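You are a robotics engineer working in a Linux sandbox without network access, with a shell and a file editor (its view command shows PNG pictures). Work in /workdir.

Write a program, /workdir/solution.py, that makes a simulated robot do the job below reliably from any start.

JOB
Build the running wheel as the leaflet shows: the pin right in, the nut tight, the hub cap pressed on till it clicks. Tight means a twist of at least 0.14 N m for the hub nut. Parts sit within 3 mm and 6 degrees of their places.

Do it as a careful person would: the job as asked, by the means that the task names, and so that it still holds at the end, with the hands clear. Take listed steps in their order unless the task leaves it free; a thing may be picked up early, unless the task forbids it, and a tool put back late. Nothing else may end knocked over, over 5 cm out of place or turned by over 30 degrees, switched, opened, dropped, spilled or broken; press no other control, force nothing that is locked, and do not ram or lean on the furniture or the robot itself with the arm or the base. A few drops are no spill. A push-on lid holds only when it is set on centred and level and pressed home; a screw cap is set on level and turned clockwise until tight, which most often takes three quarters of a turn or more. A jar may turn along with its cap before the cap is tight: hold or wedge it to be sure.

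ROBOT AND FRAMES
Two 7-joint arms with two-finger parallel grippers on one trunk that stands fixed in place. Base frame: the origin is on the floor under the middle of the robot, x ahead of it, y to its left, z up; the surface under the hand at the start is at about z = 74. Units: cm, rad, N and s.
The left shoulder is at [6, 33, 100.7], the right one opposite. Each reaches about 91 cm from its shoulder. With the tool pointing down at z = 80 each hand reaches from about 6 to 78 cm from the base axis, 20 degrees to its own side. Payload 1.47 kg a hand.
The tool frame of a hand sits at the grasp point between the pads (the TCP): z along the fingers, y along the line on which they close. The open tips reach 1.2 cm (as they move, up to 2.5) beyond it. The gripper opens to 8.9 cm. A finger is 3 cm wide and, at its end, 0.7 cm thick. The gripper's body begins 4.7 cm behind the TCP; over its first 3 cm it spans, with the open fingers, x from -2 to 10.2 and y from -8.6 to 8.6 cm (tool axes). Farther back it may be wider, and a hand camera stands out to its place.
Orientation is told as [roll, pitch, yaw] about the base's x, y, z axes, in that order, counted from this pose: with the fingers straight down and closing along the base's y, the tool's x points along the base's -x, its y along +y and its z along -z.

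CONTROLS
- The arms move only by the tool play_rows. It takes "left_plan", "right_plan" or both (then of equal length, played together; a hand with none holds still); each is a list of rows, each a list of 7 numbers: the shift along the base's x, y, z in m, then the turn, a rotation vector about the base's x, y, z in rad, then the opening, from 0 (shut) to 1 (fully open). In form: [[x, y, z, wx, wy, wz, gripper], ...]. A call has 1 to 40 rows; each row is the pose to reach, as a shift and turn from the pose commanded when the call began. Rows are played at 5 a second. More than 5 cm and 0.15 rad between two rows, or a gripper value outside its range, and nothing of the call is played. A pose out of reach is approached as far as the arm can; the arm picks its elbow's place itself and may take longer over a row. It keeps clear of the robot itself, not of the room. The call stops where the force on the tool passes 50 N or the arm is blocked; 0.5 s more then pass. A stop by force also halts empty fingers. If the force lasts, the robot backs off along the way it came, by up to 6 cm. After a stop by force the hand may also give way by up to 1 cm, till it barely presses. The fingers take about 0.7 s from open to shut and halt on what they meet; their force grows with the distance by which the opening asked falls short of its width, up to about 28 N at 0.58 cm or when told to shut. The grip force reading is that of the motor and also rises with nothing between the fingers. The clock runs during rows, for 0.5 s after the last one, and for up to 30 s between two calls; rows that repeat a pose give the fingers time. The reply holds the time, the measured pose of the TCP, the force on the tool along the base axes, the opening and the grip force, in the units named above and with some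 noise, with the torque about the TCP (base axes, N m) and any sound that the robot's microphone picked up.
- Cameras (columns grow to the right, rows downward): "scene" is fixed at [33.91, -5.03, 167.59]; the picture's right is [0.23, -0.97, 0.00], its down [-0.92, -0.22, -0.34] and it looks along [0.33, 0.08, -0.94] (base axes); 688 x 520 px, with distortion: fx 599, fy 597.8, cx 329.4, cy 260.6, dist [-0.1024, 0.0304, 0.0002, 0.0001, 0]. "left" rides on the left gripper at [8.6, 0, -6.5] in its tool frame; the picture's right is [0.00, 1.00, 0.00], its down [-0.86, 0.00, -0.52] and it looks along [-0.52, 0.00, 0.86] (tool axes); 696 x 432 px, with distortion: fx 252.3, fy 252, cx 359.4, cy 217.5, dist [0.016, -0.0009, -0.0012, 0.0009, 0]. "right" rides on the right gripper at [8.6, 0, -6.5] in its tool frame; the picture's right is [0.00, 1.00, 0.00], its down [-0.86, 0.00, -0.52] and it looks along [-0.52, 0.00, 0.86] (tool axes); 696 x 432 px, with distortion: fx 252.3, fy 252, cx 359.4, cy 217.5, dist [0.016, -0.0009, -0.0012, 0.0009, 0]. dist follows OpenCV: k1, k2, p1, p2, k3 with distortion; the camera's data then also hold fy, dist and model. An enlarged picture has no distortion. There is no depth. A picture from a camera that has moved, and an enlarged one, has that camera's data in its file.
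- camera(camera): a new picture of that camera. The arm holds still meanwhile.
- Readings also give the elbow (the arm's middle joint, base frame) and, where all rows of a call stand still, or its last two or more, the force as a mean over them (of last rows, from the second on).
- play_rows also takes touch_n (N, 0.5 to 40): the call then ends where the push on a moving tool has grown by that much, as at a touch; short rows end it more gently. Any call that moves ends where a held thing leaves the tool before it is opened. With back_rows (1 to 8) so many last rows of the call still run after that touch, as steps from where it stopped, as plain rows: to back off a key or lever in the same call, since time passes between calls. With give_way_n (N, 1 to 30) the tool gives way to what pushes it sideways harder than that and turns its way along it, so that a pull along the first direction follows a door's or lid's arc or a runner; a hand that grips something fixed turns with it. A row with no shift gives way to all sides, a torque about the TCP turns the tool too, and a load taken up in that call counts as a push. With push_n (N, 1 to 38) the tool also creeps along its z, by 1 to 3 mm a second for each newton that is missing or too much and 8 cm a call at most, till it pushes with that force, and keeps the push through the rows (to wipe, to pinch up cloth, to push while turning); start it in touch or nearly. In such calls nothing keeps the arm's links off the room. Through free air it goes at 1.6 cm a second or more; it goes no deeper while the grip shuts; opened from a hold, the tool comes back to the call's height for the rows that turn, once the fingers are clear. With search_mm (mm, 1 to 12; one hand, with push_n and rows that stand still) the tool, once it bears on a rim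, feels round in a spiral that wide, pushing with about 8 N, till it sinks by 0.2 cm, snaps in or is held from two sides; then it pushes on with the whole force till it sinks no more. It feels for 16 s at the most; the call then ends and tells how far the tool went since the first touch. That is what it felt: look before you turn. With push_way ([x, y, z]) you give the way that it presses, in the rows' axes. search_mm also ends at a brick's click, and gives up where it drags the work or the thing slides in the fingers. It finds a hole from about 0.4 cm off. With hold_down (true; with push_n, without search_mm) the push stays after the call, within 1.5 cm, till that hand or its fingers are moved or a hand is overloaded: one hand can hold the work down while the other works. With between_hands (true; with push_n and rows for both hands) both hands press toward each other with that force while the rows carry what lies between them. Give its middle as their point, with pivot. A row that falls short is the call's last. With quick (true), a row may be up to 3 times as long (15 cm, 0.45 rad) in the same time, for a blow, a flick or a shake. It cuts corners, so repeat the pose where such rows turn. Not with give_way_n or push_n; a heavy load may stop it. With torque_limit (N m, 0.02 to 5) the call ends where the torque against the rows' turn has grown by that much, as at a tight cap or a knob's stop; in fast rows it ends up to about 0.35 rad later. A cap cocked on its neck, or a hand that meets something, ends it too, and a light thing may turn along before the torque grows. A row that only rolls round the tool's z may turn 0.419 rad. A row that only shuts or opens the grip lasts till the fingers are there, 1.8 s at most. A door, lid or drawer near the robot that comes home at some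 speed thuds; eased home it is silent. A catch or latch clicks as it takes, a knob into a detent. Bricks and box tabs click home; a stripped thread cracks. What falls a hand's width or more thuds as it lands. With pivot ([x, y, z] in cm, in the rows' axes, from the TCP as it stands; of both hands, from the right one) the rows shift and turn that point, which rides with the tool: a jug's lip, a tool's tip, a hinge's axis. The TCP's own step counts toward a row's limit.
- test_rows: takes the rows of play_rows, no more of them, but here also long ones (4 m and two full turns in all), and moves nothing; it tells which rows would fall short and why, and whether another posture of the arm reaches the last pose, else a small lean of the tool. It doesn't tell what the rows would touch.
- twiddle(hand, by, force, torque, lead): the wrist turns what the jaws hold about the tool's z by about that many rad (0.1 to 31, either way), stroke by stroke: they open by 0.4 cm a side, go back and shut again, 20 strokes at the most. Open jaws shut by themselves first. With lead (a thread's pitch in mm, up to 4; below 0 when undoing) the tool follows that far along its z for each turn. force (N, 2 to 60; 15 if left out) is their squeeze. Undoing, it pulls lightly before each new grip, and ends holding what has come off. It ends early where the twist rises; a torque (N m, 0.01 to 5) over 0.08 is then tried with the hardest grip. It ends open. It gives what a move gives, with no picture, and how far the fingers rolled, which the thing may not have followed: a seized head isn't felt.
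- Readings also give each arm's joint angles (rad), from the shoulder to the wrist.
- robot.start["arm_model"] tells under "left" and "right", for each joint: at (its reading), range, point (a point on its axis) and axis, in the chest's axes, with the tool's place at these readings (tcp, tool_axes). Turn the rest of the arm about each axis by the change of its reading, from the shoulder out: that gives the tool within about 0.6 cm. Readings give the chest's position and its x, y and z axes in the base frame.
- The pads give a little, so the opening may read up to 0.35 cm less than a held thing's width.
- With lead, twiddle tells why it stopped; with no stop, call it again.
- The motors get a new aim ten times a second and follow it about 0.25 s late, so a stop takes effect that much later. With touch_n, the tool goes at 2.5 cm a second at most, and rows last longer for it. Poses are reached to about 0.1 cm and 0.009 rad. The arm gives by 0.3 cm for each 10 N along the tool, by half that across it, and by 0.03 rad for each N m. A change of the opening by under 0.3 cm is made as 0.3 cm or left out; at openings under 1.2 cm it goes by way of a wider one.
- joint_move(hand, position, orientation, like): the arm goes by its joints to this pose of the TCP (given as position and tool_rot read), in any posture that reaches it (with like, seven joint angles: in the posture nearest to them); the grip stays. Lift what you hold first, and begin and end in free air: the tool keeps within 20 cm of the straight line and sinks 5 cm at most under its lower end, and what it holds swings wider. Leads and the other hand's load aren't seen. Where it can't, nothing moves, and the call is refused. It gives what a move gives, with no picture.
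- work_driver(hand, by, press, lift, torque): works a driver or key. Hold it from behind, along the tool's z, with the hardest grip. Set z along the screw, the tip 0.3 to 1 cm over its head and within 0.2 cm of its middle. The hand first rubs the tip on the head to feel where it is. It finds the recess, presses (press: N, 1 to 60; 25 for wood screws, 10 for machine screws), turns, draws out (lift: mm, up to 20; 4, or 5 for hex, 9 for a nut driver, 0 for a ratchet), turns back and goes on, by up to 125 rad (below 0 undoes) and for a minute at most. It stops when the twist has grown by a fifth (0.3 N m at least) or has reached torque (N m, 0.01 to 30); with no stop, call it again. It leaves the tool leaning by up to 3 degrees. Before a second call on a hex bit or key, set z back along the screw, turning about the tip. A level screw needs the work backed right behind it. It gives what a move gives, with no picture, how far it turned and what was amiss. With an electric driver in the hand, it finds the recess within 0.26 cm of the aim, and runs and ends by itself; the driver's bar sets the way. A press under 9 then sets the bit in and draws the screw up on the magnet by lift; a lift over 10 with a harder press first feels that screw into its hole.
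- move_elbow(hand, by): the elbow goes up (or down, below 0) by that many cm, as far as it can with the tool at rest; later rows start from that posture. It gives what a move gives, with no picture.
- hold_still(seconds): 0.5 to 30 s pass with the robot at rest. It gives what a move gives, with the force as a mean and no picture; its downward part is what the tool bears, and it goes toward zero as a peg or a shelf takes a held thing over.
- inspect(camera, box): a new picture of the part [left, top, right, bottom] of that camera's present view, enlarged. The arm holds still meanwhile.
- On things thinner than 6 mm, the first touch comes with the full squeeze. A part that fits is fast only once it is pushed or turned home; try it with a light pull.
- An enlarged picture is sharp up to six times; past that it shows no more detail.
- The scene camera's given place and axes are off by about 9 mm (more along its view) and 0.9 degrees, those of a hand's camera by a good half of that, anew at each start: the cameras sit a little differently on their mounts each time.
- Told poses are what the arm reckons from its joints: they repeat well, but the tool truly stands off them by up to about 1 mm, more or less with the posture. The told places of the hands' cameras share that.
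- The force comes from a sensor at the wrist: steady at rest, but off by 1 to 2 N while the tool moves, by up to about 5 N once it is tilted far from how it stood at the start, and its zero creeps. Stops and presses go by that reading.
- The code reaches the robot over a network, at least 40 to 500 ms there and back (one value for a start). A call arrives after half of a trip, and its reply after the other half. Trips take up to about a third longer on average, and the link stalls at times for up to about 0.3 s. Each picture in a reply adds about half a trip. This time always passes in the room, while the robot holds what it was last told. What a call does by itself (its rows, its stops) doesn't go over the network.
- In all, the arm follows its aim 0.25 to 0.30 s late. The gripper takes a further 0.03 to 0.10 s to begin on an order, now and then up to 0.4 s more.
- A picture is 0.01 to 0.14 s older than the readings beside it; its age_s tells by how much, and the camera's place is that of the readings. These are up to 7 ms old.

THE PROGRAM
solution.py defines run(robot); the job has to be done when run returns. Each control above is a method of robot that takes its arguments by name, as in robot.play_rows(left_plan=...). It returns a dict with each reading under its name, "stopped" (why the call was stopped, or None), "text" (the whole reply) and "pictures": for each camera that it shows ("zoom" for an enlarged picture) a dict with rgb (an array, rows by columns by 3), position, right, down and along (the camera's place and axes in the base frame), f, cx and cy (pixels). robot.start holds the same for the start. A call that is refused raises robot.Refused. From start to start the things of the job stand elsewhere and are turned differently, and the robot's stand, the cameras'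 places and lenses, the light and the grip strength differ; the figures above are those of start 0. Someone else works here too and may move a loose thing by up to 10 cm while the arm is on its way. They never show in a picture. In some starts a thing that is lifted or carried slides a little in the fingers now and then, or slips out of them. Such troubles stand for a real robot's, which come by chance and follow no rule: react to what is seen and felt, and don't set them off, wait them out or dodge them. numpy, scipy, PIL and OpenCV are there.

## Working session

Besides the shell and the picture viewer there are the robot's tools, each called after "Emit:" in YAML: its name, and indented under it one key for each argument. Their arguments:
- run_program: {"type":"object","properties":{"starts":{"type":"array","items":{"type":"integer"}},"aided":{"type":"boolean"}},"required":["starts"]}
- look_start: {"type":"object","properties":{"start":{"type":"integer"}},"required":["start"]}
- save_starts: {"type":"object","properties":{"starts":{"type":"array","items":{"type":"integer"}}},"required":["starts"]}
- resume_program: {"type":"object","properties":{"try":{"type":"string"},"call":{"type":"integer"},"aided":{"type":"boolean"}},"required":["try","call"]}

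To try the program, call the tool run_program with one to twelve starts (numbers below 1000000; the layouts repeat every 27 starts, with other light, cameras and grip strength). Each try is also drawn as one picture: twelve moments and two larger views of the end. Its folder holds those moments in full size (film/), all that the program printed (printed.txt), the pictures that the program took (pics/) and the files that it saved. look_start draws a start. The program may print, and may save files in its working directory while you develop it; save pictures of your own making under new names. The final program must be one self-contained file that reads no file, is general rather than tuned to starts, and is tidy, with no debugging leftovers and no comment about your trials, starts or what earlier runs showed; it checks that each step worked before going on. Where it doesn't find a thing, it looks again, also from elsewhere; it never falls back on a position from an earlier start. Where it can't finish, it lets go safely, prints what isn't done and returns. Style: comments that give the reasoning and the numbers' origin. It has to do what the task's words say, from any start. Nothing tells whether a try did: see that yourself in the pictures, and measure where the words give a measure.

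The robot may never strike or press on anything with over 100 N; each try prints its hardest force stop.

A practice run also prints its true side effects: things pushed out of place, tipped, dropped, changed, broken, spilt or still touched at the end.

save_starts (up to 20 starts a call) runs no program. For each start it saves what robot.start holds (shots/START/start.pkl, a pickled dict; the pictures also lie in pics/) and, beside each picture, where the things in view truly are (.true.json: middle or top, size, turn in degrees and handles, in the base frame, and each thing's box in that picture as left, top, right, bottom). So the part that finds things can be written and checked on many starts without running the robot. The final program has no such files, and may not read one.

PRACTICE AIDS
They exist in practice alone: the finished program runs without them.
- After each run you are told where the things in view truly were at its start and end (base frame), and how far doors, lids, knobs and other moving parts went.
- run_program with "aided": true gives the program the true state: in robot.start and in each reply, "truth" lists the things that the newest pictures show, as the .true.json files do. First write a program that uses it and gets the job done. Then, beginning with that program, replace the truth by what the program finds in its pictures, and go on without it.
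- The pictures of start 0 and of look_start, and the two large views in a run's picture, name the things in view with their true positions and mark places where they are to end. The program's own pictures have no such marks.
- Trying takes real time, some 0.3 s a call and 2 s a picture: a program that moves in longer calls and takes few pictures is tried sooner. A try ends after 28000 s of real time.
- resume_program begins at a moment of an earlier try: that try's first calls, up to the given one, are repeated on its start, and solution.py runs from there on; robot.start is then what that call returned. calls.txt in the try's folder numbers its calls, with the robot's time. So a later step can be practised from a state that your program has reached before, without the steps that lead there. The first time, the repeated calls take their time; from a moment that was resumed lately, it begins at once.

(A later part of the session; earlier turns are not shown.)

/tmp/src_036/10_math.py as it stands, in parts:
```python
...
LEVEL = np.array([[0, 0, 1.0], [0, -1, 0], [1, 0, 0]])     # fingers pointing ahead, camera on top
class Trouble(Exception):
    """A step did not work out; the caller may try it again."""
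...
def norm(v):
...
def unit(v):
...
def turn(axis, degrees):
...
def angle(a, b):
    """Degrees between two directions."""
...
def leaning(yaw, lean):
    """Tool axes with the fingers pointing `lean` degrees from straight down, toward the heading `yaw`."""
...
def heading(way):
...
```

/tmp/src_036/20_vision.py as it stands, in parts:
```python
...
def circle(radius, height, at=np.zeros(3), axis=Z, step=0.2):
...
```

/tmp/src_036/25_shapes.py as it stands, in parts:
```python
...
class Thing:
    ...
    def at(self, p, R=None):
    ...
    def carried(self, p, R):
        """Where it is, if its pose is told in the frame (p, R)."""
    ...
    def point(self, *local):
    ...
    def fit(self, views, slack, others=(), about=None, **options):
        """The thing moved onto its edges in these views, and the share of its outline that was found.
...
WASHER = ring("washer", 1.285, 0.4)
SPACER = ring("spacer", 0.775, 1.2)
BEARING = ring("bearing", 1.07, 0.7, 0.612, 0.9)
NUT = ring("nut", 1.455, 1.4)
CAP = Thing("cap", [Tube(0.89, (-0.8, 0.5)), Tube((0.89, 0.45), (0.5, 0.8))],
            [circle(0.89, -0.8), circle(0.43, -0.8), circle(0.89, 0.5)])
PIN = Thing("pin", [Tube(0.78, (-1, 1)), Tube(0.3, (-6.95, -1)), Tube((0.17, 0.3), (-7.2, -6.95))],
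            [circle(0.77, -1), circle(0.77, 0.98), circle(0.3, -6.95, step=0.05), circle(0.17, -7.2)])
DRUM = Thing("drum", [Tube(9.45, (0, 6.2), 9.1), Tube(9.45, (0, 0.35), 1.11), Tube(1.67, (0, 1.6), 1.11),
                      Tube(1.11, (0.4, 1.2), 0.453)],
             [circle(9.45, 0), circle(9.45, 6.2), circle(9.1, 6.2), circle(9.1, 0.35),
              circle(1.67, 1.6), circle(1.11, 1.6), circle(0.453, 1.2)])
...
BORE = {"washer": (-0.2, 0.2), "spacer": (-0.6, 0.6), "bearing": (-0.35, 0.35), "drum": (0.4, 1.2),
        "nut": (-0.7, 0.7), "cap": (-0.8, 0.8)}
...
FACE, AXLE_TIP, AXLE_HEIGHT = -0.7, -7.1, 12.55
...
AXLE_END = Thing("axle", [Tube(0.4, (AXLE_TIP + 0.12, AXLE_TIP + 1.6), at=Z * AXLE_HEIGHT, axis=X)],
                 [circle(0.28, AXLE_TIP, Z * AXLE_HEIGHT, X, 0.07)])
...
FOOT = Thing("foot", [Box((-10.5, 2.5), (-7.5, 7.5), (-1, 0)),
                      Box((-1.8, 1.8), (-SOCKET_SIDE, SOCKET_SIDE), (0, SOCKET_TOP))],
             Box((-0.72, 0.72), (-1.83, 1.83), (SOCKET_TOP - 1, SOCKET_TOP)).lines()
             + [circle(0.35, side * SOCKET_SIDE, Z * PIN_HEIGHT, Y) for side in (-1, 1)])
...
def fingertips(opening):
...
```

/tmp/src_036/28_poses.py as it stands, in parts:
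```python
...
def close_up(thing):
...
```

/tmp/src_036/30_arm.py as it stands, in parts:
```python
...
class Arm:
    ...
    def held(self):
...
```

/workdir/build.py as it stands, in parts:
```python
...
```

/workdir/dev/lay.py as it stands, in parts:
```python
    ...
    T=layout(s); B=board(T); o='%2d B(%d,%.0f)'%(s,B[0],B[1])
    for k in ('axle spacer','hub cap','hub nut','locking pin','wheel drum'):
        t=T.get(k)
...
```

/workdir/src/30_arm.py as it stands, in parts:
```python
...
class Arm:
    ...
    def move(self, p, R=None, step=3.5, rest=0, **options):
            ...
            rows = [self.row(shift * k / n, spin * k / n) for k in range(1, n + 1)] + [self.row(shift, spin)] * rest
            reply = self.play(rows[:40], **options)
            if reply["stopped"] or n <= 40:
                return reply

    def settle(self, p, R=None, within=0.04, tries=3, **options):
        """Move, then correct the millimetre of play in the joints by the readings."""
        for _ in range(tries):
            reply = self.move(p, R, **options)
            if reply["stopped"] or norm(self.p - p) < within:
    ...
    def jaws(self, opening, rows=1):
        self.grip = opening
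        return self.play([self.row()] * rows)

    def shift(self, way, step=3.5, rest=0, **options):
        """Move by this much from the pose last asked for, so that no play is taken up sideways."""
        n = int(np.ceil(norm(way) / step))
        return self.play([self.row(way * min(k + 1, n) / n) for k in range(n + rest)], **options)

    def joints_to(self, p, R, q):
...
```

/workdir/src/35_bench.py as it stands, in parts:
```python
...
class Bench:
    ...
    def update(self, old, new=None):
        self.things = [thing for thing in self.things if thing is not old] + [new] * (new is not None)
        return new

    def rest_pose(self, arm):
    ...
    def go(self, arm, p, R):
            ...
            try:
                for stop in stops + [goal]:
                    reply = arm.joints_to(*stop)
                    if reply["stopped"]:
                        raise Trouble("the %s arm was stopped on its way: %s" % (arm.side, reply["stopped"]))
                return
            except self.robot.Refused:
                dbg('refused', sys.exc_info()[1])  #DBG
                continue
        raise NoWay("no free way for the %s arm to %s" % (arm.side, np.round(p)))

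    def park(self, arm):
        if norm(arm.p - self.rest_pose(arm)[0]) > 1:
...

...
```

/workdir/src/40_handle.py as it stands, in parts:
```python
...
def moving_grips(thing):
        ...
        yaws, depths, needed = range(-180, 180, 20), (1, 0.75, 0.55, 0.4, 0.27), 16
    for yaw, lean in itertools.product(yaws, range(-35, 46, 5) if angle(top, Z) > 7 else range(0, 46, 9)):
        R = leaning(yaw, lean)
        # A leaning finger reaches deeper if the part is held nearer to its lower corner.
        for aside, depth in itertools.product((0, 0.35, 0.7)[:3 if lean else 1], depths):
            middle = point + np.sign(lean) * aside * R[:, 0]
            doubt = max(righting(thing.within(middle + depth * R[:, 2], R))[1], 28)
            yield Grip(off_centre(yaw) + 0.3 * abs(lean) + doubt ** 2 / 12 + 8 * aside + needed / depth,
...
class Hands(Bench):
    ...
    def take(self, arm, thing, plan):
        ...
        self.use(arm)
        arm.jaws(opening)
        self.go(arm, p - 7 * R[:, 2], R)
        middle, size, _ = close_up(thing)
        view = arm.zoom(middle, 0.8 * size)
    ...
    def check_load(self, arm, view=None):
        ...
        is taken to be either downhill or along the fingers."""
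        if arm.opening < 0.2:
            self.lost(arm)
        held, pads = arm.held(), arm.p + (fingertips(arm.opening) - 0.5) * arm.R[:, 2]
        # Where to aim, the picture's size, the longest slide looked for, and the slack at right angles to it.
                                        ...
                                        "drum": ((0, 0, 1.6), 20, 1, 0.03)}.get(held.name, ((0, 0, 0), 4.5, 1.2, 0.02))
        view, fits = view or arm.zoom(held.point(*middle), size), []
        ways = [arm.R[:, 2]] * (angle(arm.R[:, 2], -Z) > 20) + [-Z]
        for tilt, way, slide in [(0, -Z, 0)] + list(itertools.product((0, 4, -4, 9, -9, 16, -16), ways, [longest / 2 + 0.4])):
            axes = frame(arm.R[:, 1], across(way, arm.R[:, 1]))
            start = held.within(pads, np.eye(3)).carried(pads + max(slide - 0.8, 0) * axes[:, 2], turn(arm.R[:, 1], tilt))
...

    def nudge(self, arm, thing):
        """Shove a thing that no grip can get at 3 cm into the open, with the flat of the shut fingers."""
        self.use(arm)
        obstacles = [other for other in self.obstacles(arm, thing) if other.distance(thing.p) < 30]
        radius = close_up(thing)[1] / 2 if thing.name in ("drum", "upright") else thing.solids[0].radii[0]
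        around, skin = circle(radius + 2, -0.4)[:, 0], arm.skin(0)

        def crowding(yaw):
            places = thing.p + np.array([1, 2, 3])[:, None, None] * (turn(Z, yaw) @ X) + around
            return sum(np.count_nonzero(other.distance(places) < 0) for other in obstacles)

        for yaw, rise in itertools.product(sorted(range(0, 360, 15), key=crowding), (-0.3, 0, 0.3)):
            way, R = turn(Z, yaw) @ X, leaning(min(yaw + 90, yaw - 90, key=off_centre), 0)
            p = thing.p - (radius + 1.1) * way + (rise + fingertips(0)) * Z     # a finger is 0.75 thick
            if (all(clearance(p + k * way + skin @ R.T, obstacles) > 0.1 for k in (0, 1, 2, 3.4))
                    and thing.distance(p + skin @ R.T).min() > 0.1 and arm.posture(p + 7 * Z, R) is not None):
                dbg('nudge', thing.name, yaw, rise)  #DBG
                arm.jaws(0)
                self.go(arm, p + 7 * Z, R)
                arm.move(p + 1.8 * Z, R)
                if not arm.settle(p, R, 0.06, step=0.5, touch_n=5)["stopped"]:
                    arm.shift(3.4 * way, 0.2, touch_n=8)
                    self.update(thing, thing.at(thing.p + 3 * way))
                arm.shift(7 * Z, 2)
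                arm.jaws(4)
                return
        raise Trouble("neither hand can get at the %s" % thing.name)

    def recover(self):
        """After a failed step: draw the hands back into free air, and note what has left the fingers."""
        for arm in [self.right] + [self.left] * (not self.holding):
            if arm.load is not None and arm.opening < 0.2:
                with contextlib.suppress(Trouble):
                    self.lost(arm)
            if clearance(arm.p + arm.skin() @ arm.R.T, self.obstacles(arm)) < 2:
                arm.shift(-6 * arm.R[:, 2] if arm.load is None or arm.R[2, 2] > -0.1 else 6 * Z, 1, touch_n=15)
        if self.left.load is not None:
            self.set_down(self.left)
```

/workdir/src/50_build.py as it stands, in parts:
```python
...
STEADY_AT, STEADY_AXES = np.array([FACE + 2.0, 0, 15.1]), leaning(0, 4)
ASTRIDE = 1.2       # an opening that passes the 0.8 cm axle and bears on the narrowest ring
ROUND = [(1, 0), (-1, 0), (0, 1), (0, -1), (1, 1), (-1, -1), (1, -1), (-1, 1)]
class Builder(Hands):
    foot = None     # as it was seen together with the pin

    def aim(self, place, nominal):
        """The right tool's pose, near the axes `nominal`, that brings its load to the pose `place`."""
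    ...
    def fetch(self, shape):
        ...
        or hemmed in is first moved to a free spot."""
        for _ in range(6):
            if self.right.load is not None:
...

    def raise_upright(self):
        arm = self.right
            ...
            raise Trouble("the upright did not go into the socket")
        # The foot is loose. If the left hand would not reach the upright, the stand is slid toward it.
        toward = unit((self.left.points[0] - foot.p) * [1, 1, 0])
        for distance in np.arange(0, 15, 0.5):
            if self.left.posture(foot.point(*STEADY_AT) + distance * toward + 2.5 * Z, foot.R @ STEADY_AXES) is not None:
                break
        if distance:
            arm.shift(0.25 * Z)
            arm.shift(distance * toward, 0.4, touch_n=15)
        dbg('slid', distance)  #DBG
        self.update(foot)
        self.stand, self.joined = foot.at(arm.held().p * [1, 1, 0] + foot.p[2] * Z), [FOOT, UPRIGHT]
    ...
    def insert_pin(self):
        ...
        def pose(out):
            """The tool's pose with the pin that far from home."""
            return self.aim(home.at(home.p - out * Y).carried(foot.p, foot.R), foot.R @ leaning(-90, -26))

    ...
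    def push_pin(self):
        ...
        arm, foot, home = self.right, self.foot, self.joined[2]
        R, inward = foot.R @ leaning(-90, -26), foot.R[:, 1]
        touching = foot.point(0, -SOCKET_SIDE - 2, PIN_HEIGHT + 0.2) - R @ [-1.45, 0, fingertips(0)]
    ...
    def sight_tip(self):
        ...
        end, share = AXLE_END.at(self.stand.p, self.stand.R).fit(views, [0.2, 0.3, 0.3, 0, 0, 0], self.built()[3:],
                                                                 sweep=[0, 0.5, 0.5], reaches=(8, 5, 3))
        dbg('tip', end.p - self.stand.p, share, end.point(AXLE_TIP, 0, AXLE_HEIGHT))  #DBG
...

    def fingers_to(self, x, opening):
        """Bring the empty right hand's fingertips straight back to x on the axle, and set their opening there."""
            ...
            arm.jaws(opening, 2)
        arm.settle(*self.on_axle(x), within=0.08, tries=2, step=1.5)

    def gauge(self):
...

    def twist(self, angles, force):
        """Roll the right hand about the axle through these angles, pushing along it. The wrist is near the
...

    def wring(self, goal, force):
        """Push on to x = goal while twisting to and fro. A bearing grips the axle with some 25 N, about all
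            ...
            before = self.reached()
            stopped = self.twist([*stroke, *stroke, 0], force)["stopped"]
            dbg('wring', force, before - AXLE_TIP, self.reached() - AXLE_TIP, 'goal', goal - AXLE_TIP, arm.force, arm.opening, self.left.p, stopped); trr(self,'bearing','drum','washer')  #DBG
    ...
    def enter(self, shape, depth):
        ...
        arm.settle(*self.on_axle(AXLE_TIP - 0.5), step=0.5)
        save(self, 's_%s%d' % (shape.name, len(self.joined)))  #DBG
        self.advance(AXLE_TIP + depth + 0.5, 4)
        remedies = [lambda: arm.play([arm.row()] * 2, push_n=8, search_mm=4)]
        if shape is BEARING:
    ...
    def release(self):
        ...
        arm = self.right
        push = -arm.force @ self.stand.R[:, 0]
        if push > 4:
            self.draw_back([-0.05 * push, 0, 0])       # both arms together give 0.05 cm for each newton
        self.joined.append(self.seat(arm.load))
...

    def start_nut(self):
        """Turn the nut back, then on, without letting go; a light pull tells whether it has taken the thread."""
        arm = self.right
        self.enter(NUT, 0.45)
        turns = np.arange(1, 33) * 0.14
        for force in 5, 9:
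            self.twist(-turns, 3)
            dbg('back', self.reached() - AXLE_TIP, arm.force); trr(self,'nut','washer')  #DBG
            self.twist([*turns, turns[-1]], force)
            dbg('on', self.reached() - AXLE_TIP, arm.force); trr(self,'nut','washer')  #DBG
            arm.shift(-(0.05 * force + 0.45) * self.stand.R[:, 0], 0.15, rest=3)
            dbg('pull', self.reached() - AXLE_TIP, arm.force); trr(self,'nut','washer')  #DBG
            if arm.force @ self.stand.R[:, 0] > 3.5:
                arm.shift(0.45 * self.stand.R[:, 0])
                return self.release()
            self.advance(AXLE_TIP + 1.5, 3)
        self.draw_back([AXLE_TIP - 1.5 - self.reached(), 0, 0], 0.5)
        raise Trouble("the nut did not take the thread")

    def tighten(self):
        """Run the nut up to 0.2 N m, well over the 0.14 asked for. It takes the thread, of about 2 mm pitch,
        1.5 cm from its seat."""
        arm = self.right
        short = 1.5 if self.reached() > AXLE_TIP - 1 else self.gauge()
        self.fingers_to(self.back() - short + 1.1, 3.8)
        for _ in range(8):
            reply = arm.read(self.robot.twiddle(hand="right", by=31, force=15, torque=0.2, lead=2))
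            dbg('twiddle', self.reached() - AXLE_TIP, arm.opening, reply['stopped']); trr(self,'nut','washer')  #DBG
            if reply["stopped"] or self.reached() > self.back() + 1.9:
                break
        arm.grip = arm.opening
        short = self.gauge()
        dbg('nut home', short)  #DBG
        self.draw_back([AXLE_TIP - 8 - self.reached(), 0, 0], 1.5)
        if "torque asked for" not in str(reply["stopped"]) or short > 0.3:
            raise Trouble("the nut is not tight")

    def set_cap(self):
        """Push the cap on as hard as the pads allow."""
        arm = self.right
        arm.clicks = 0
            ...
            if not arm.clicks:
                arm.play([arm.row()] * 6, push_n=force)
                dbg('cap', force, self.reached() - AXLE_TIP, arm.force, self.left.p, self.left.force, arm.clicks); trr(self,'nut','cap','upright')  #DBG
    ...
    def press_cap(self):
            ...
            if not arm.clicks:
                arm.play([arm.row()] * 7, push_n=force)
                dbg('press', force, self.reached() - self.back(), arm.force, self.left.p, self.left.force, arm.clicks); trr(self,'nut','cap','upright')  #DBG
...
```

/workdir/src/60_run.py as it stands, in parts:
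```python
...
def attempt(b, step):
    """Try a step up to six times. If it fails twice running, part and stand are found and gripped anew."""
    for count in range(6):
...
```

```bash
cd /workdir; cat > /tmp/tip.py <<'E'
import sys,re,glob; sys.path.insert(0,'/workdir/dev')
from lib import *
DBG['echo']=False
for d in sorted(glob.glob('/workdir/runs/036_start*')):
    L=open(d+'/log.txt').read().split('\n'); vs=sorted(int(f.split('/v')[-1][:-4]) for f in glob.glob(d+'/v*.pkl'))
    o=[]
    for i,l in enumerate(L):
        m=re.match(r'\[(\d+)\] tip \[(.*?)\] (\S+) \[(.*)\]',l)
        if not m: continue
        n=int(m[1]); sh=np.array(m[2].split(),float); tip=np.array(m[4].split(),float)
        sv=[re.search(r'SAVED (\S+)',x)[1] for x in L[:i] if 'SAVED' in x][-1]
        b=offline(d+'/'+sv+'.pkl'); st=b.measured[0]
        nx=[re.search(r'SAVED (\S+)',x)[1] for x in L[i:] if 'SAVED' in x]
        if nx: st=offline(d+'/'+nx[0]+'.pkl').measured[0]
        p=tip-sh-st.R@[AXLE_TIP,0,AXLE_HEIGHT]
        views=[load_view(d,k) for k in [k for k in vs if k<=n][-2:]]
        oth=[t.carried(p,st.R) for t in b.joined[3:]]
        e,s=AXLE_END.at(p,st.R).fit(views,[.2,.15,.15,0,0,0],oth,reaches=(8,5,3))
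        dd=e.p-p
        if abs(dd-sh)[1:].max()>.06 or abs(s-float(m[3]))>.1: o.append('%d: was %s %s now %s %.2f'%(n,sh[1:],m[3],dd[1:],s))
    print(d[-4:],o,flush=True)
E
python3 /tmp/tip.py 2>&1 | cut -c1-400
```

```text
2703 ['486: was [-0.05  0.45] 0.58 now [ 0.01 -0.  ] 0.53', '528: was [ 0.13 -0.46] 0.87 now [-0.02  0.02] 0.63']
2705 ['501: was [ 0.11 -0.08] 0.82 now [ 0.   -0.01] 0.53']
2706 []
2714 ['504: was [-0.12  0.45] 0.59 now [-0.04 -0.05] 0.80', '566: was [ 0.08 -0.48] 0.73 now [0.01 0.03] 0.53']
2716 ['114: was [0.07 0.02] 0.87 now [ 0.05 -0.01] 0.70']
2718 ['411: was [0.01 0.46] 0.57 now [0.02 0.  ] 0.82', '501: was [ 0.01 -0.39] 0.67 now [0.02 0.11] 0.48', '562: was [ 0.03 -0.1 ] 0.73 now [0.04 0.05] 0.65']
2725 []
2726 ['190: was [0.02 0.48] 0.74 now [ 0.01 -0.06] 0.80', '254: was [-0.04 -0.51] 0.76 now [-0.   -0.01] 0.68', '424: was [-0.01  0.06] 0.90 now [-0.01  0.02] 0.79']
```

```bash
cd /workdir; cat > /tmp/reach.py <<'E'
import sys; sys.path.insert(0,'/workdir/dev')
from t9 import *
b,_=world(0)
for bx in 63,68:
  for by in 4.3,9.3,14.3:
    b.right.elbow_limit=by-48.7
    def ok(f):
        l=b.left.posture(f.point(*STEADY_AT)+2.5*Z,STEADY_AXES) is not None
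        r=[b.right.posture(f.point(0,y,z),leaning(-90,-26)) is not None for y,z in ((-13.5,12.5),(-12.5,3.8),(-5.5,3.8),(-10,12))]
        return l,r
    f=FOOT.at([bx+5,by,75.9]); print(bx,by,ok(f))
    for d in np.arange(0,8,1.):
        g=[a for a in range(90,271,15) if (lambda o:o[0] and all(o[1]))(ok(f.at(f.p+d*turn(Z,a)@X)))]
        if g: print('   ',d,g); break
E
python3 /tmp/reach.py
```

```text
63 4.3 (True, [True, True, True, True])
    0.0 [90, 105, 120, 135, 150, 165, 180, 195, 210, 225, 240, 255, 270]
63 9.3 (True, [True, True, True, True])
    0.0 [90, 105, 120, 135, 150, 165, 180, 195, 210, 225, 240, 255, 270]
63 14.3 (True, [True, True, True, True])
    0.0 [90, 105, 120, 135, 150, 165, 180, 195, 210, 225, 240, 255, 270]
68 4.3 (False, [True, True, True, True])
    3.0 [135, 150, 165, 180]
68 9.3 (False, [True, True, True, True])
    1.0 [135, 150, 165, 180, 195]
68 14.3 (True, [True, True, False, False])
    2.0 [195, 210, 225]
```

```bash
cd /workdir; cat dev/sub.py; cat > /tmp/p1.py <<'E'
import sys; sys.path.insert(0,'/workdir/dev')
from sub import *
# arm: false "left the tool"
sub('30','''            reply = self.play(rows[:40], **options)
            if reply["stopped"] or n <= 40:
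                return reply
''','''            reply = self.play(rows[:40], **options)
            if not self.balked(reply) and (reply["stopped"] or n <= 40):
                return reply

    def balked(self, reply):
        """Empty fingers that a push has wedged onto the axle count as holding it, which ends the next move early."""
        return self.load is None and "left the tool" in str(reply["stopped"])
''')
sub('30','''        n = int(np.ceil(norm(way) / step))
        return self.play([self.row(way * min(k + 1, n) / n) for k in range(n + rest)], **options)
''','''        goal, n = self.p + way, min(int(np.ceil(norm(way) / step)), 40 - rest) or 1
        reply = self.play([self.row(way * min(k + 1, n) / n) for k in range(n + rest)], **options)
        return self.move(goal, step=step, rest=rest, **options) if self.balked(reply) else reply
''')
sub('30','''        self.grip = opening
        return self.play([self.row()] * rows)
''','''        self.grip = opening
        if self.balked(self.play([self.row()] * rows)):
            self.play([self.row()] * rows)
''')
# bench
sub('35','''        self.things = [thing for thing in self.things if thing is not old] + [new] * (new is not None)
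        return new
''','''        """Replace, add or forget a loose thing. Of two alike, the first in the list is used first."""
        k = self.things.index(old) if old in self.things else len(self.things)
        self.things[k:k + 1] = [new] * (new is not None)
        return new
''')
sub('35','''            try:
                for stop in stops + [goal]:
                    reply = arm.joints_to(*stop)
                    if reply["stopped"]:
                        raise Trouble("the %s arm was stopped on its way: %s" % (arm.side, reply["stopped"]))
                return
            except self.robot.Refused:
                dbg('refused', sys.exc_info()[1])  #DBG
                continue
''','''            if all(self.leg(arm, *stop) for stop in stops + [goal]):
                return
''')
sub('35','''    def park(self, arm):''','''    def leg(self, arm, p, R, q):
        """joint_move wants more room than the hand needs. Where it refuses, a short leg is made in a straight
        line, which then differs little from the way that was checked."""
        try:
            reply = arm.joints_to(p, R, q)
        except self.robot.Refused:
            dbg('refused', np.abs(q - arm.q).max())  #DBG
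            if np.abs(q - arm.q).max() > 0.7:
                return False
            reply = arm.move(p, R, touch_n=12)
        if reply["stopped"]:
            raise Trouble("the %s arm was stopped on its way: %s" % (arm.side, reply["stopped"]))
        return True

    def park(self, arm):''')
# handling
sub('40','''        for aside, depth in itertools.product((0, 0.35, 0.7)[:3 if lean else 1], depths):
            middle = point + np.sign(lean) * aside * R[:, 0]
''','''        for aside, depth in itertools.product((0, 0.35, 0.7, 1.05)[:4 if lean else 1], depths):
            # Of a tilted part, the lower side of the rim is the one that has to come between the pads.
            middle = point + np.sign(lean) * aside * R[:, 0] - tube.radii[0] * abs(top @ R[:, 1]) * Z
''')
sub('40','''range(-35, 46, 5) if angle(top, Z) > 7 else range(0, 46, 9)):''','''range(-35, 51, 5) if angle(top, Z) > 7 else range(-27, 55, 9)):''')
sub('40','''            arm.jaws(opening)
            arm.move(p - 7 * R[:, 2], R)
            raise Trouble("the fingers did not close''','''            if arm.opening > 0.2:       # shut fingers may stand on top of it, and they reach out as they open
                arm.jaws(opening)
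            arm.move(p - 7 * R[:, 2], R)
            raise Trouble("the fingers did not close''')
sub('40','''        if arm.opening < 0.2:
            self.lost(arm)
        held, pads''','''        held, pads''')
sub('40','''        view, fits = view or arm.zoom(held.point(*middle), size), []
''','''        view, fits = view or arm.zoom(held.point(*middle), size), []
        if arm.opening < 0.2:
            self.lost(arm)
''')
cut('40','    def nudge(self','    def recover(self','''    def nudge(self, arm, thing):
        """Shove a thing that no grip can get at 3 cm into the open and, by choice, nearer: with the flat of the
        shut fingers, or with their edge as they lean over it."""
        self.use(arm)
        obstacles = [other for other in self.obstacles(arm, thing) if other.distance(thing.p) < 30]
        radius = close_up(thing)[1] / 2 if thing.name in ("drum", "upright") else thing.solids[0].radii[0]
        around, skin = circle(radius + 2, -0.4)[:, 0], arm.skin(0)
        beyond = (thing.p - arm.points[0]) * [1, 1, 0]
        beyond *= max(0, 1 - 60 / norm(beyond))       # the hand stands straight up to 60 cm from the shoulder

        def crowding(way):
            places = thing.p + np.array([1, 2, 3])[:, None, None] * way + around
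            return sum(np.count_nonzero(other.distance(places) < 0) for other in obstacles) + 3 * beyond @ way

        ways = sorted((turn(Z, yaw) @ X for yaw in range(0, 360, 15)), key=crowding)
        for way, lean, side, rise in itertools.product(ways, (0, 25, 45, 58), (90, -90, 180), (-0.3, 0, 0.3)):
            R = leaning(heading(way) + side, lean)
            toe = R @ [-1.45 * (lean > 0), 0, fingertips(0)]        # the fingers' lowest point
            starts = (thing.p - gap * way + rise * Z - toe for gap in radius + np.arange(0.2, 4, 0.2))
            p = next((p for p in starts if thing.distance(p + skin @ R.T).min() > 0.3), None)
            if p is None:
                continue
            path = [p + 2.2 * Z - 5 * R[:, 2], p + 2.2 * Z, p, p + 1.7 * way, p + 3.4 * way, p + 3 * way + 2.2 * Z]
            if (all(clearance(place + skin @ R.T, obstacles) > 0.1 for place in path)
                    and all(arm.posture(place, R) is not None for place in path[::2])):
                dbg('nudge', thing.name, way, lean, side, rise)  #DBG
                arm.jaws(0)
                self.go(arm, path[0], R)
                arm.move(path[1], R)
                if not arm.settle(p, R, 0.06, step=0.5, touch_n=5)["stopped"]:
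                    arm.shift(3.4 * way, 0.2, touch_n=8)
                    self.update(thing, thing.at(thing.p + 3 * way))
                arm.shift(2.2 * Z - 0.4 * way, 1)
                arm.shift(-5 * R[:, 2], 2)
                arm.jaws(4)
                return
        raise Trouble("neither hand can get at the %s" % thing.name)

''')
# build
sub('50','''        # The foot is loose. If the left hand would not reach the upright, the stand is slid toward it.
        toward = unit((self.left.points[0] - foot.p) * [1, 1, 0])
        for distance in np.arange(0, 15, 0.5):
            if self.left.posture(foot.point(*STEADY_AT) + distance * toward + 2.5 * Z, foot.R @ STEADY_AXES) is not None:
                break
        if distance:
            arm.shift(0.25 * Z)
            arm.shift(distance * toward, 0.4, touch_n=15)
        dbg('slid', distance)  #DBG
''','''        # The foot is loose. Where a hand would not reach its work there, the stand is slid a little nearer.
        slides = (distance * turn(Z, yaw) @ X for distance in range(9) for yaw in (180, 160, 200, 140, 220))
        slide = next((way for way in slides if self.within_reach(foot.at(foot.p + way))), np.zeros(3))
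        if slide.any():
            arm.shift(0.25 * Z)
            arm.shift(slide + 0.7 * unit(slide), 0.4, touch_n=15)
        dbg('slid', slide)  #DBG
''')
sub('50','''    def raise_upright(self):''','''    def within_reach(self, foot):
        """Whether the left hand can hold the upright there, and the right one work beside the socket."""
        poses = [(self.left, STEADY_AT + 2.5 * Z, STEADY_AXES),
                 (self.right, (0, -13, 12.5), PIN_AXES), (self.right, (0, -6, 4), PIN_AXES)]
        return all(arm.posture(foot.point(*place), foot.R @ R) is not None for arm, place, R in poses)

    def raise_upright(self):''')
sub('50','foot.carried' if 0 else 'foot.R @ leaning(-90, -26))','foot.R @ PIN_AXES)')
sub('50','R, inward = foot.R @ leaning(-90, -26),','R, inward = foot.R @ PIN_AXES,')
sub('50','''ASTRIDE = 1.2''','''PIN_AXES = leaning(-90, -26)                # the right hand's, beside the socket
ASTRIDE = 1.2''')
sub('50','''    foot = None     # as it was seen together with the pin
''','''    foot = None     # as it was seen together with the pin
    idle = 0.0      # what the right wrist reads along the axle with nothing touched; it is off by up to 5 N there
''')
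sub('50','''sweep=[0, 0.5, 0.5], reaches=(8, 5, 3))''','''sweep=[0, 0.2, 0.2], reaches=(8, 5, 3))''')
sub('50','''        arm.settle(*self.on_axle(x), within=0.08, tries=2, step=1.5)
''','''        if not arm.settle(*self.on_axle(x), within=0.08, tries=2, step=1.5, **options)["stopped"] and x < AXLE_TIP:
            self.idle = arm.force @ self.stand.R[:, 0]
''')
sub('50','def fingers_to(self, x, opening):','def fingers_to(self, x, opening, **options):')
cut('50','    def twist(self','    def wring(self','''    def push(self):
        """The force with which the right hand pushes along the axle; below zero it pulls."""
        return self.idle - self.right.force @ self.stand.R[:, 0]

    def press(self, angles, force):
        """Push along the axle, and meanwhile roll the right hand about it through these angles. The wrist is
        near the clockwise end of its range here, so none of them may lead further that way than LEVEL."""
        arm, along, push_n = self.right, self.stand.R[:, 0], float(np.clip(force - self.idle, 1, 38))
        if arm.load is None:
            return arm.play([arm.row(spin=roll * arm.R[:, 2]) for roll in angles], push_n=push_n)
        return arm.play([arm.row(spin=roll * along) for roll in angles], push_n=push_n,
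                        push_way=along.tolist(), pivot=(arm.held().p - arm.p).tolist())

''')
sub('50','self.twist([*stroke, *stroke, 0], force)','self.press([*stroke, *stroke, 0], force)')
sub('50','''        save(self, 's_%s%d' % (shape.name, len(self.joined)))  #DBG
''','''        self.idle = arm.force @ self.stand.R[:, 0]
        save(self, 's_%s%d' % (shape.name, len(self.joined)))  #DBG
''')
sub('50','''push_n=8, search_mm=4)]''','''push_n=max(8 - self.idle, 3), search_mm=4)]''')
sub('50','''        push = -arm.force @ self.stand.R[:, 0]
        if push > 4:
            self.draw_back([-0.05 * push, 0, 0]) ''','''        if self.push() > 4:
            self.draw_back([-0.05 * self.push(), 0, 0]) ''')
cut('50','    def start_nut(self','    def set_cap(self','''    def start_nut(self):
        """The nut slides freely up to the thread. There it is turned back, then on, without letting go;
        a light pull tells whether it has taken."""
        arm, goal = self.right, self.seat(NUT).p[0] - BORE["nut"][0]
        self.enter(NUT, 0.45)
        turns = np.arange(1, 33) * 0.14
        for force in 5, 9:
            self.advance(goal + 0.5, 3, 0.15)
            self.press(-turns, 3)
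            dbg('back', self.reached() - AXLE_TIP, arm.force); trr(self,'nut','washer')  #DBG
            self.press([*turns, turns[-1]], force)
            dbg('on', self.reached() - AXLE_TIP, arm.force); trr(self,'nut','washer')  #DBG
            arm.shift(-(0.05 * force + 0.45) * self.stand.R[:, 0], 0.15, rest=3)
            dbg('pull', self.reached() - AXLE_TIP, self.push()); trr(self,'nut','washer')  #DBG
            if self.push() < -3 and arm.opening > 0.2:
                arm.shift(0.45 * self.stand.R[:, 0])
                return self.release()
        self.draw_back([AXLE_TIP - 1.5 - self.reached(), 0, 0], 0.5)
        raise Trouble("the nut did not take the thread")

    def tighten(self):
        """Run the nut up its thread of 1.25 mm pitch to 0.2 N m, well over the 0.14 asked for."""
        arm = self.right
        short = self.gauge()
        dbg('nut short', short)  #DBG
        self.fingers_to(self.back() - short - 0.5, 3.8)
        self.fingers_to(self.back() - short + 1.0, 3.8, touch_n=8)
        for _ in range(8):
            reply = arm.read(self.robot.twiddle(hand="right", by=31, force=15, torque=0.2, lead=1.25))
            dbg('twiddle', self.reached() - AXLE_TIP, arm.opening, reply['stopped']); trr(self,'nut','washer')  #DBG
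            if reply["stopped"] or self.reached() > self.back() + 1.6:
                break
        arm.grip = arm.opening
        nut_test(self)  #DBG
        short = self.gauge()
        dbg('nut home', short)  #DBG
        self.draw_back([AXLE_TIP - 8 - self.reached(), 0, 0], 1.5)
        if "torque asked for" not in str(reply["stopped"]) or short > 0.3:
            raise Trouble("the nut is not tight")

''')
sub('50','arm.play([arm.row()] * 6, push_n=force)','self.press([0] * 6, force)')
sub('50','arm.play([arm.row()] * 7, push_n=force)','self.press([0] * 7, force)')
sub('60','''up to six times''','''up to ten times''')
sub('60','range(6)','range(10)')
E
python3 /tmp/p1.py; grep -n 'twist(' src/*
```

```text
def sub(f,a,b):
    f=[g for g in __import__('glob').glob('/workdir/src/%s*'%f)][0]
    s=open(f).read(); assert s.count(a)==1,(f,s.count(a),a); open(f,'w').write(s.replace(a,b))
def cut(f,a,b,new):
    f=[g for g in __import__('glob').glob('/workdir/src/%s*'%f)][0]
    s=open(f).read(); i=s.index(a); j=s.index(b,i) if b else len(s); open(f,'w').write(s[:i]+new+s[j:])
```

```bash
cd /workdir; python3 - <<'E'
import sys; sys.path.insert(0,'/workdir/dev')
from sub import *
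sub('50','if self.push() < -3 and arm.opening > 0.2:','if self.push() < -3:')
E
cat >> dev/e5.py <<'E'
def nut_test(b):
    if not any(os.getcwd().endswith(s) for s in DBG.get('nut',())): return
    arm=b.right; tq=lambda r:float(np.array(r['right_torque'])@arm.R[:,2]); t0=tq(arm.read(b.robot.hold_still(seconds=.5)))
    arm.jaws(0,3); o=[tq(arm.read(b.robot.hold_still(seconds=.5)))-t0]
    for k in range(22): o.append(tq(arm.play([arm.row(spin=-0.012*arm.R[:,2])]*3))-t0)
    dbg('NUTTEST',np.array(o)); arm.jaws(3.8,3)
    r=arm.read(b.robot.twiddle(hand="right", by=31, force=15, torque=0.2, lead=1.25)); arm.grip=arm.opening; dbg('again',r['stopped'])
E
cat > dev/t11.py <<'E'
import sys,re,glob; sys.path.insert(0,'/workdir/dev')
from t9 import *
rng=np.random.default_rng(int(sys.argv[1])); 
class Done(Exception): pass
for k in range(int(sys.argv[2])):
    s=int(rng.integers(27)); b,_=world(s); T=layout(s); B=b.board.p; b.right.elbow_limit=B[1]-48.7
    sh=[WASHER,SPACER,BEARING,NUT,CAP][rng.integers(5)]; drum=sh in(NUT,CAP) or (sh is not SPACER and rng.random()<.5)
    b.things=[t for t in b.things if t.name not in('pin',sh.name)]
    if drum: b.joined+=[PIN.at([0,-4.2,1.8],turn(X,90)),DRUM.at([-2.0,0,AXLE_HEIGHT],ON_AXLE)]
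    else: b.things.append(DRUM.at(np.array(T['wheel drum']['centre'])-3.1*Z))
    lying=sh is not WASHER and rng.random()<(.3 if sh is BEARING else .6)
    while 1:
        p=B+([rng.uniform(-14,-2),rng.uniform(-10,10),0] if rng.random()<.5 else [rng.uniform(-28,18),rng.uniform(-33,15),0])
        R=turn(Z,rng.uniform(0,360))@turn(Y,90*lying); th=sh.at(p,R); low=th.skin()[:,2].min()-p[2]
        for z in 74,74.9,75.9:
            th=sh.at([p[0],p[1],z-low+.02],R); sk=th.skin(.3)
            if clearance(sk,b.fixed+b.things+b.built())>0 and clearance(th.p[None]*[1,1,0]+[0,0,z-.1],b.fixed[:2]+b.built()[:1])<0: break
        else: continue
        break
    b.things.append(th); t0=time.time(); res=None; out.clear()
    put(b.left,b.stand.point(*STEADY_AT),STEADY_AXES) if b.left.posture(b.stand.point(*STEADY_AT),STEADY_AXES) is not None else None
    if b.plan_grip(b.right,th,fitting_grips(th)): res='fit'
    else:
        put(b.left,*b.rest_pose(b.left)); g=list(moving_grips(th))
        for arm in b.right,b.left:
            pl=b.plan_grip(arm,th,g)
            if pl: res='move %s lean %.0f d %.2f'%(arm.side,np.degrees(np.arccos(-pl[1][2,2])),out[-1][-3]); break
        else:
            b.use=lambda a:0
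            def stop(*a,**k): raise Done
            b.right.jaws=b.left.jaws=stop
            try: b.nudge(b.nearer(th.p),th)
            except Done: res='nudge %s'%(out[-1][2:],)
            except Trouble: res='NONE'
    if res!='fit': print(sh.name,'lying' if lying else '','drum' if drum else '',th.p-b.stand.p,th.p[:2].round(),res,'%.0fs'%(time.time()-t0),flush=True)
E
(timeout 500 python3 dev/t11.py 1 40 > /tmp/o1 2>&1 & timeout 500 python3 dev/t11.py 2 40 > /tmp/o2 2>&1; wait); cat /tmp/o1 /tmp/o2 | sed -E 's/ +/ /g; s/array//' | cut -c1-130
```

```text
bearing lying [-18.66 -12.68 0.09] [49. 2.] nudge (([1., 0., 0.]), 0, 90, 0.3) 5s
bearing lying [ -8.25 -17.17 0.09] [65. -3.] move right lean 50 d 0.30 0s
spacer lying [-14.16 -5.93 -0.21] [54. 8.] move right lean 5 d 0.55 1s
nut lying drum [-7.23 9.23 0.47] [61. 19.] move left lean 35 d 0.12 3s
bearing lying drum [ -9.26 -27.44 0.09] [ 64. -23.] move right lean 50 d 0.30 0s
bearing [-9.16 3.67 0.35] [59. 13.] move right lean 0 d 0.55 1s
washer [-18.02 7.1 -0.8 ] [55. 21.] move left lean 0 d 0.27 5s
cap lying drum [-18.91 2.91 -0.1 ] [54. 12.] move right lean 45 d 0.42 0s
cap lying drum [-13.21 7.89 -0.1 ] [60. 22.] move left lean 45 d 0.42 3s
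bearing drum [ 5.03 9.5 -0.65] [73. 19.] move left lean 0 d 0.55 9s
spacer [-9.02 -8.75 -0.4 ] [64. -4.] move right lean 18 d 0.55 1s
nut lying drum [ -2.92 -12.3 0.47] [70. -3.] nudge (([-1., 0., 0.]), 45, -90, 0) 4s
nut drum [-12.48 -6.07 -0.3 ] [56. 3.] move right lean 36 d 1.00 1s
spacer lying [-15.91 5.26 -0.21] [52. 15.] move right lean 50 d 0.20 0s
spacer lying [11.7 4.18 -1.11] [80. 8.] move left lean 30 d 0.20 1s
nut lying drum [-16.45 -7.35 0.47] [52. 7.] move right lean 40 d 0.55 0s
nut lying drum [ -8.82 -25.85 0.47] [ 64. -22.] move right lean 20 d 0.42 0s
bearing drum [-10.2 -6.24 0.35] [58. 3.] move right lean 27 d 0.55 2s
spacer [-7.3 2.51 0.6 ] [66. 12.] move right lean 9 d 0.75 1s
bearing lying [-12.63 -22.95 0.09] [ 55. -14.] move right lean 45 d 0.30 0s
washer drum [-20.94 7.75 -1.7 ] [47. 17.] nudge (([-0.26, -0.97, 0. ]), 45, 90, 0.3) 6s
cap drum [-9.87 -9.47 -0.18] [63. 5.] move right lean 27 d 0.40 5s
spacer lying [-16.33 1.24 -0.21] [52. 16.] move right lean 50 d 0.20 0s
bearing drum [-12.88 -7.12 -0.65] [55. 7.] move right lean 18 d 0.40 2s
spacer lying [-16.9 -6.16 -0.21] [56. 3.] move right lean 50 d 0.20 0s
bearing lying drum [-17.83 4.82 0.09] [50. 14.] move right lean 50 d 0.30 0s
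nut lying drum [-18.02 -5.67 0.47] [50. 4.] move right lean 40 d 0.55 0s
bearing [-9.09 -8.76 -0.65] [59. 1.] move right lean 36 d 0.27 4s
cap lying drum [-7.88 2.45 0.9 ] [60. 17.] NONE 9s
washer drum [ 3.19 10.93 -0.8 ] [71. 15.] move left lean 0 d 0.27 5s
spacer lying [-28.77 -4.2 -1.11] [44. 5.] move right lean 50 d 0.20 0s
washer drum [ -1.58 -14.2 -0.8 ] [71. -5.] nudge (([-0., -1., 0.]), 45, 180, 0.3) 10s
spacer lying [ 2.68 -17.73 -0.21] [71. -8.] move right lean 5 d 0.12 0s
bearing lying [-16.58 7.69 0.09] [56. 22.] move right lean 50 d 0.30 0s
cap drum [-12.8 1.87 -0.18] [55. 11.] move right lean 27 d 1.00 1s
bearing [-10.09 0.24 0.35] [58. 10.] move right lean 0 d 0.55 2s
bearing lying drum [-15.29 13.74 0.09] [58. 18.] move right lean 50 d 0.30 0s
nut lying drum [-16.94 -6.38 0.47] [51. 3.] move right lean 40 d 0.55 0s
nut lying drum [ 11.38 -22.12 -0.43] [ 84. -13.] nudge (([-1., 0., 0.]), 45, 180, 0.3) 4s
bearing lying drum [ 3.09 -32.38 0.09] [ 76. -23.] move right lean 45 d 0.30 0s
washer [-18.31 9.64 -0.8 ] [50. 24.] move left lean 0 d 0.27 5s
spacer lying [-14.61 0.47 -0.21] [58. 15.] move right lean 5 d 0.55 0s
washer drum [-7.85 5.04 0.2 ] [65. 14.] NONE 14s
nut lying drum [-21.75 -2.24 -0.43] [46. 12.] move right lean 20 d 0.42 0s
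nut lying drum [-21.9 -25.65 -0.43] [ 46. -16.] move right lean 40 d 0.55 0s
bearing [ 11.74 -20.15 -1.55] [ 85. -11.] move right lean 27 d 0.27 2s
cap drum [-9.53 4.56 0.82] [63. 14.] move right lean 45 d 0.55 2s
nut lying drum [-8.3 -5.13 1.47] [60. 4.] NONE 8s
spacer lying [-16.82 5.98 -0.21] [51. 15.] move right lean 50 d 0.20 0s
spacer [-8.29 9.13 -0.4 ] [60. 18.] move right lean 9 d 0.55 1s
washer drum [-11.81 -1.28 -0.8 ] [61. 3.] nudge (([-0.26, -0.97, 0. ]), 58, 90, 0.3) 7s
nut lying drum [-12.68 -1.51 0.47] [60. 8.] move right lean 20 d 0.42 0s
cap lying drum [-22.93 12.12 -1. ] [50. 26.] move right lean 45 d 0.42 0s
bearing drum [-10.2 -8.82 -0.65] [63. 0.] move right lean 54 d 0.27 4s
spacer lying [-24.71 -18.58 -1.11] [48. -4.] move right lean 35 d 0.30 1s
nut lying drum [ 5.52 -16.26 0.47] [79. -7.] nudge (([-0.97, -0.26, 0. ]), 25, 180, -0.3) 5s
spacer lying [-15.27 4.5 -0.21] [53. 9.] move right lean 5 d 0.55 0s
bearing lying drum [-9.23 3.73 1.09] [64. 18.] move left lean 50 d 0.12 2s
```

```bash
cd /workdir
python3 build.py dev/e5.py "DBG['nut']=('2704','2720')" && python3 -c "import ast;ast.parse(open('solution.py').read())" && rm -rf /tmp/src_037 && cp -r src /tmp/src_037
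```

```text
(no output)
```

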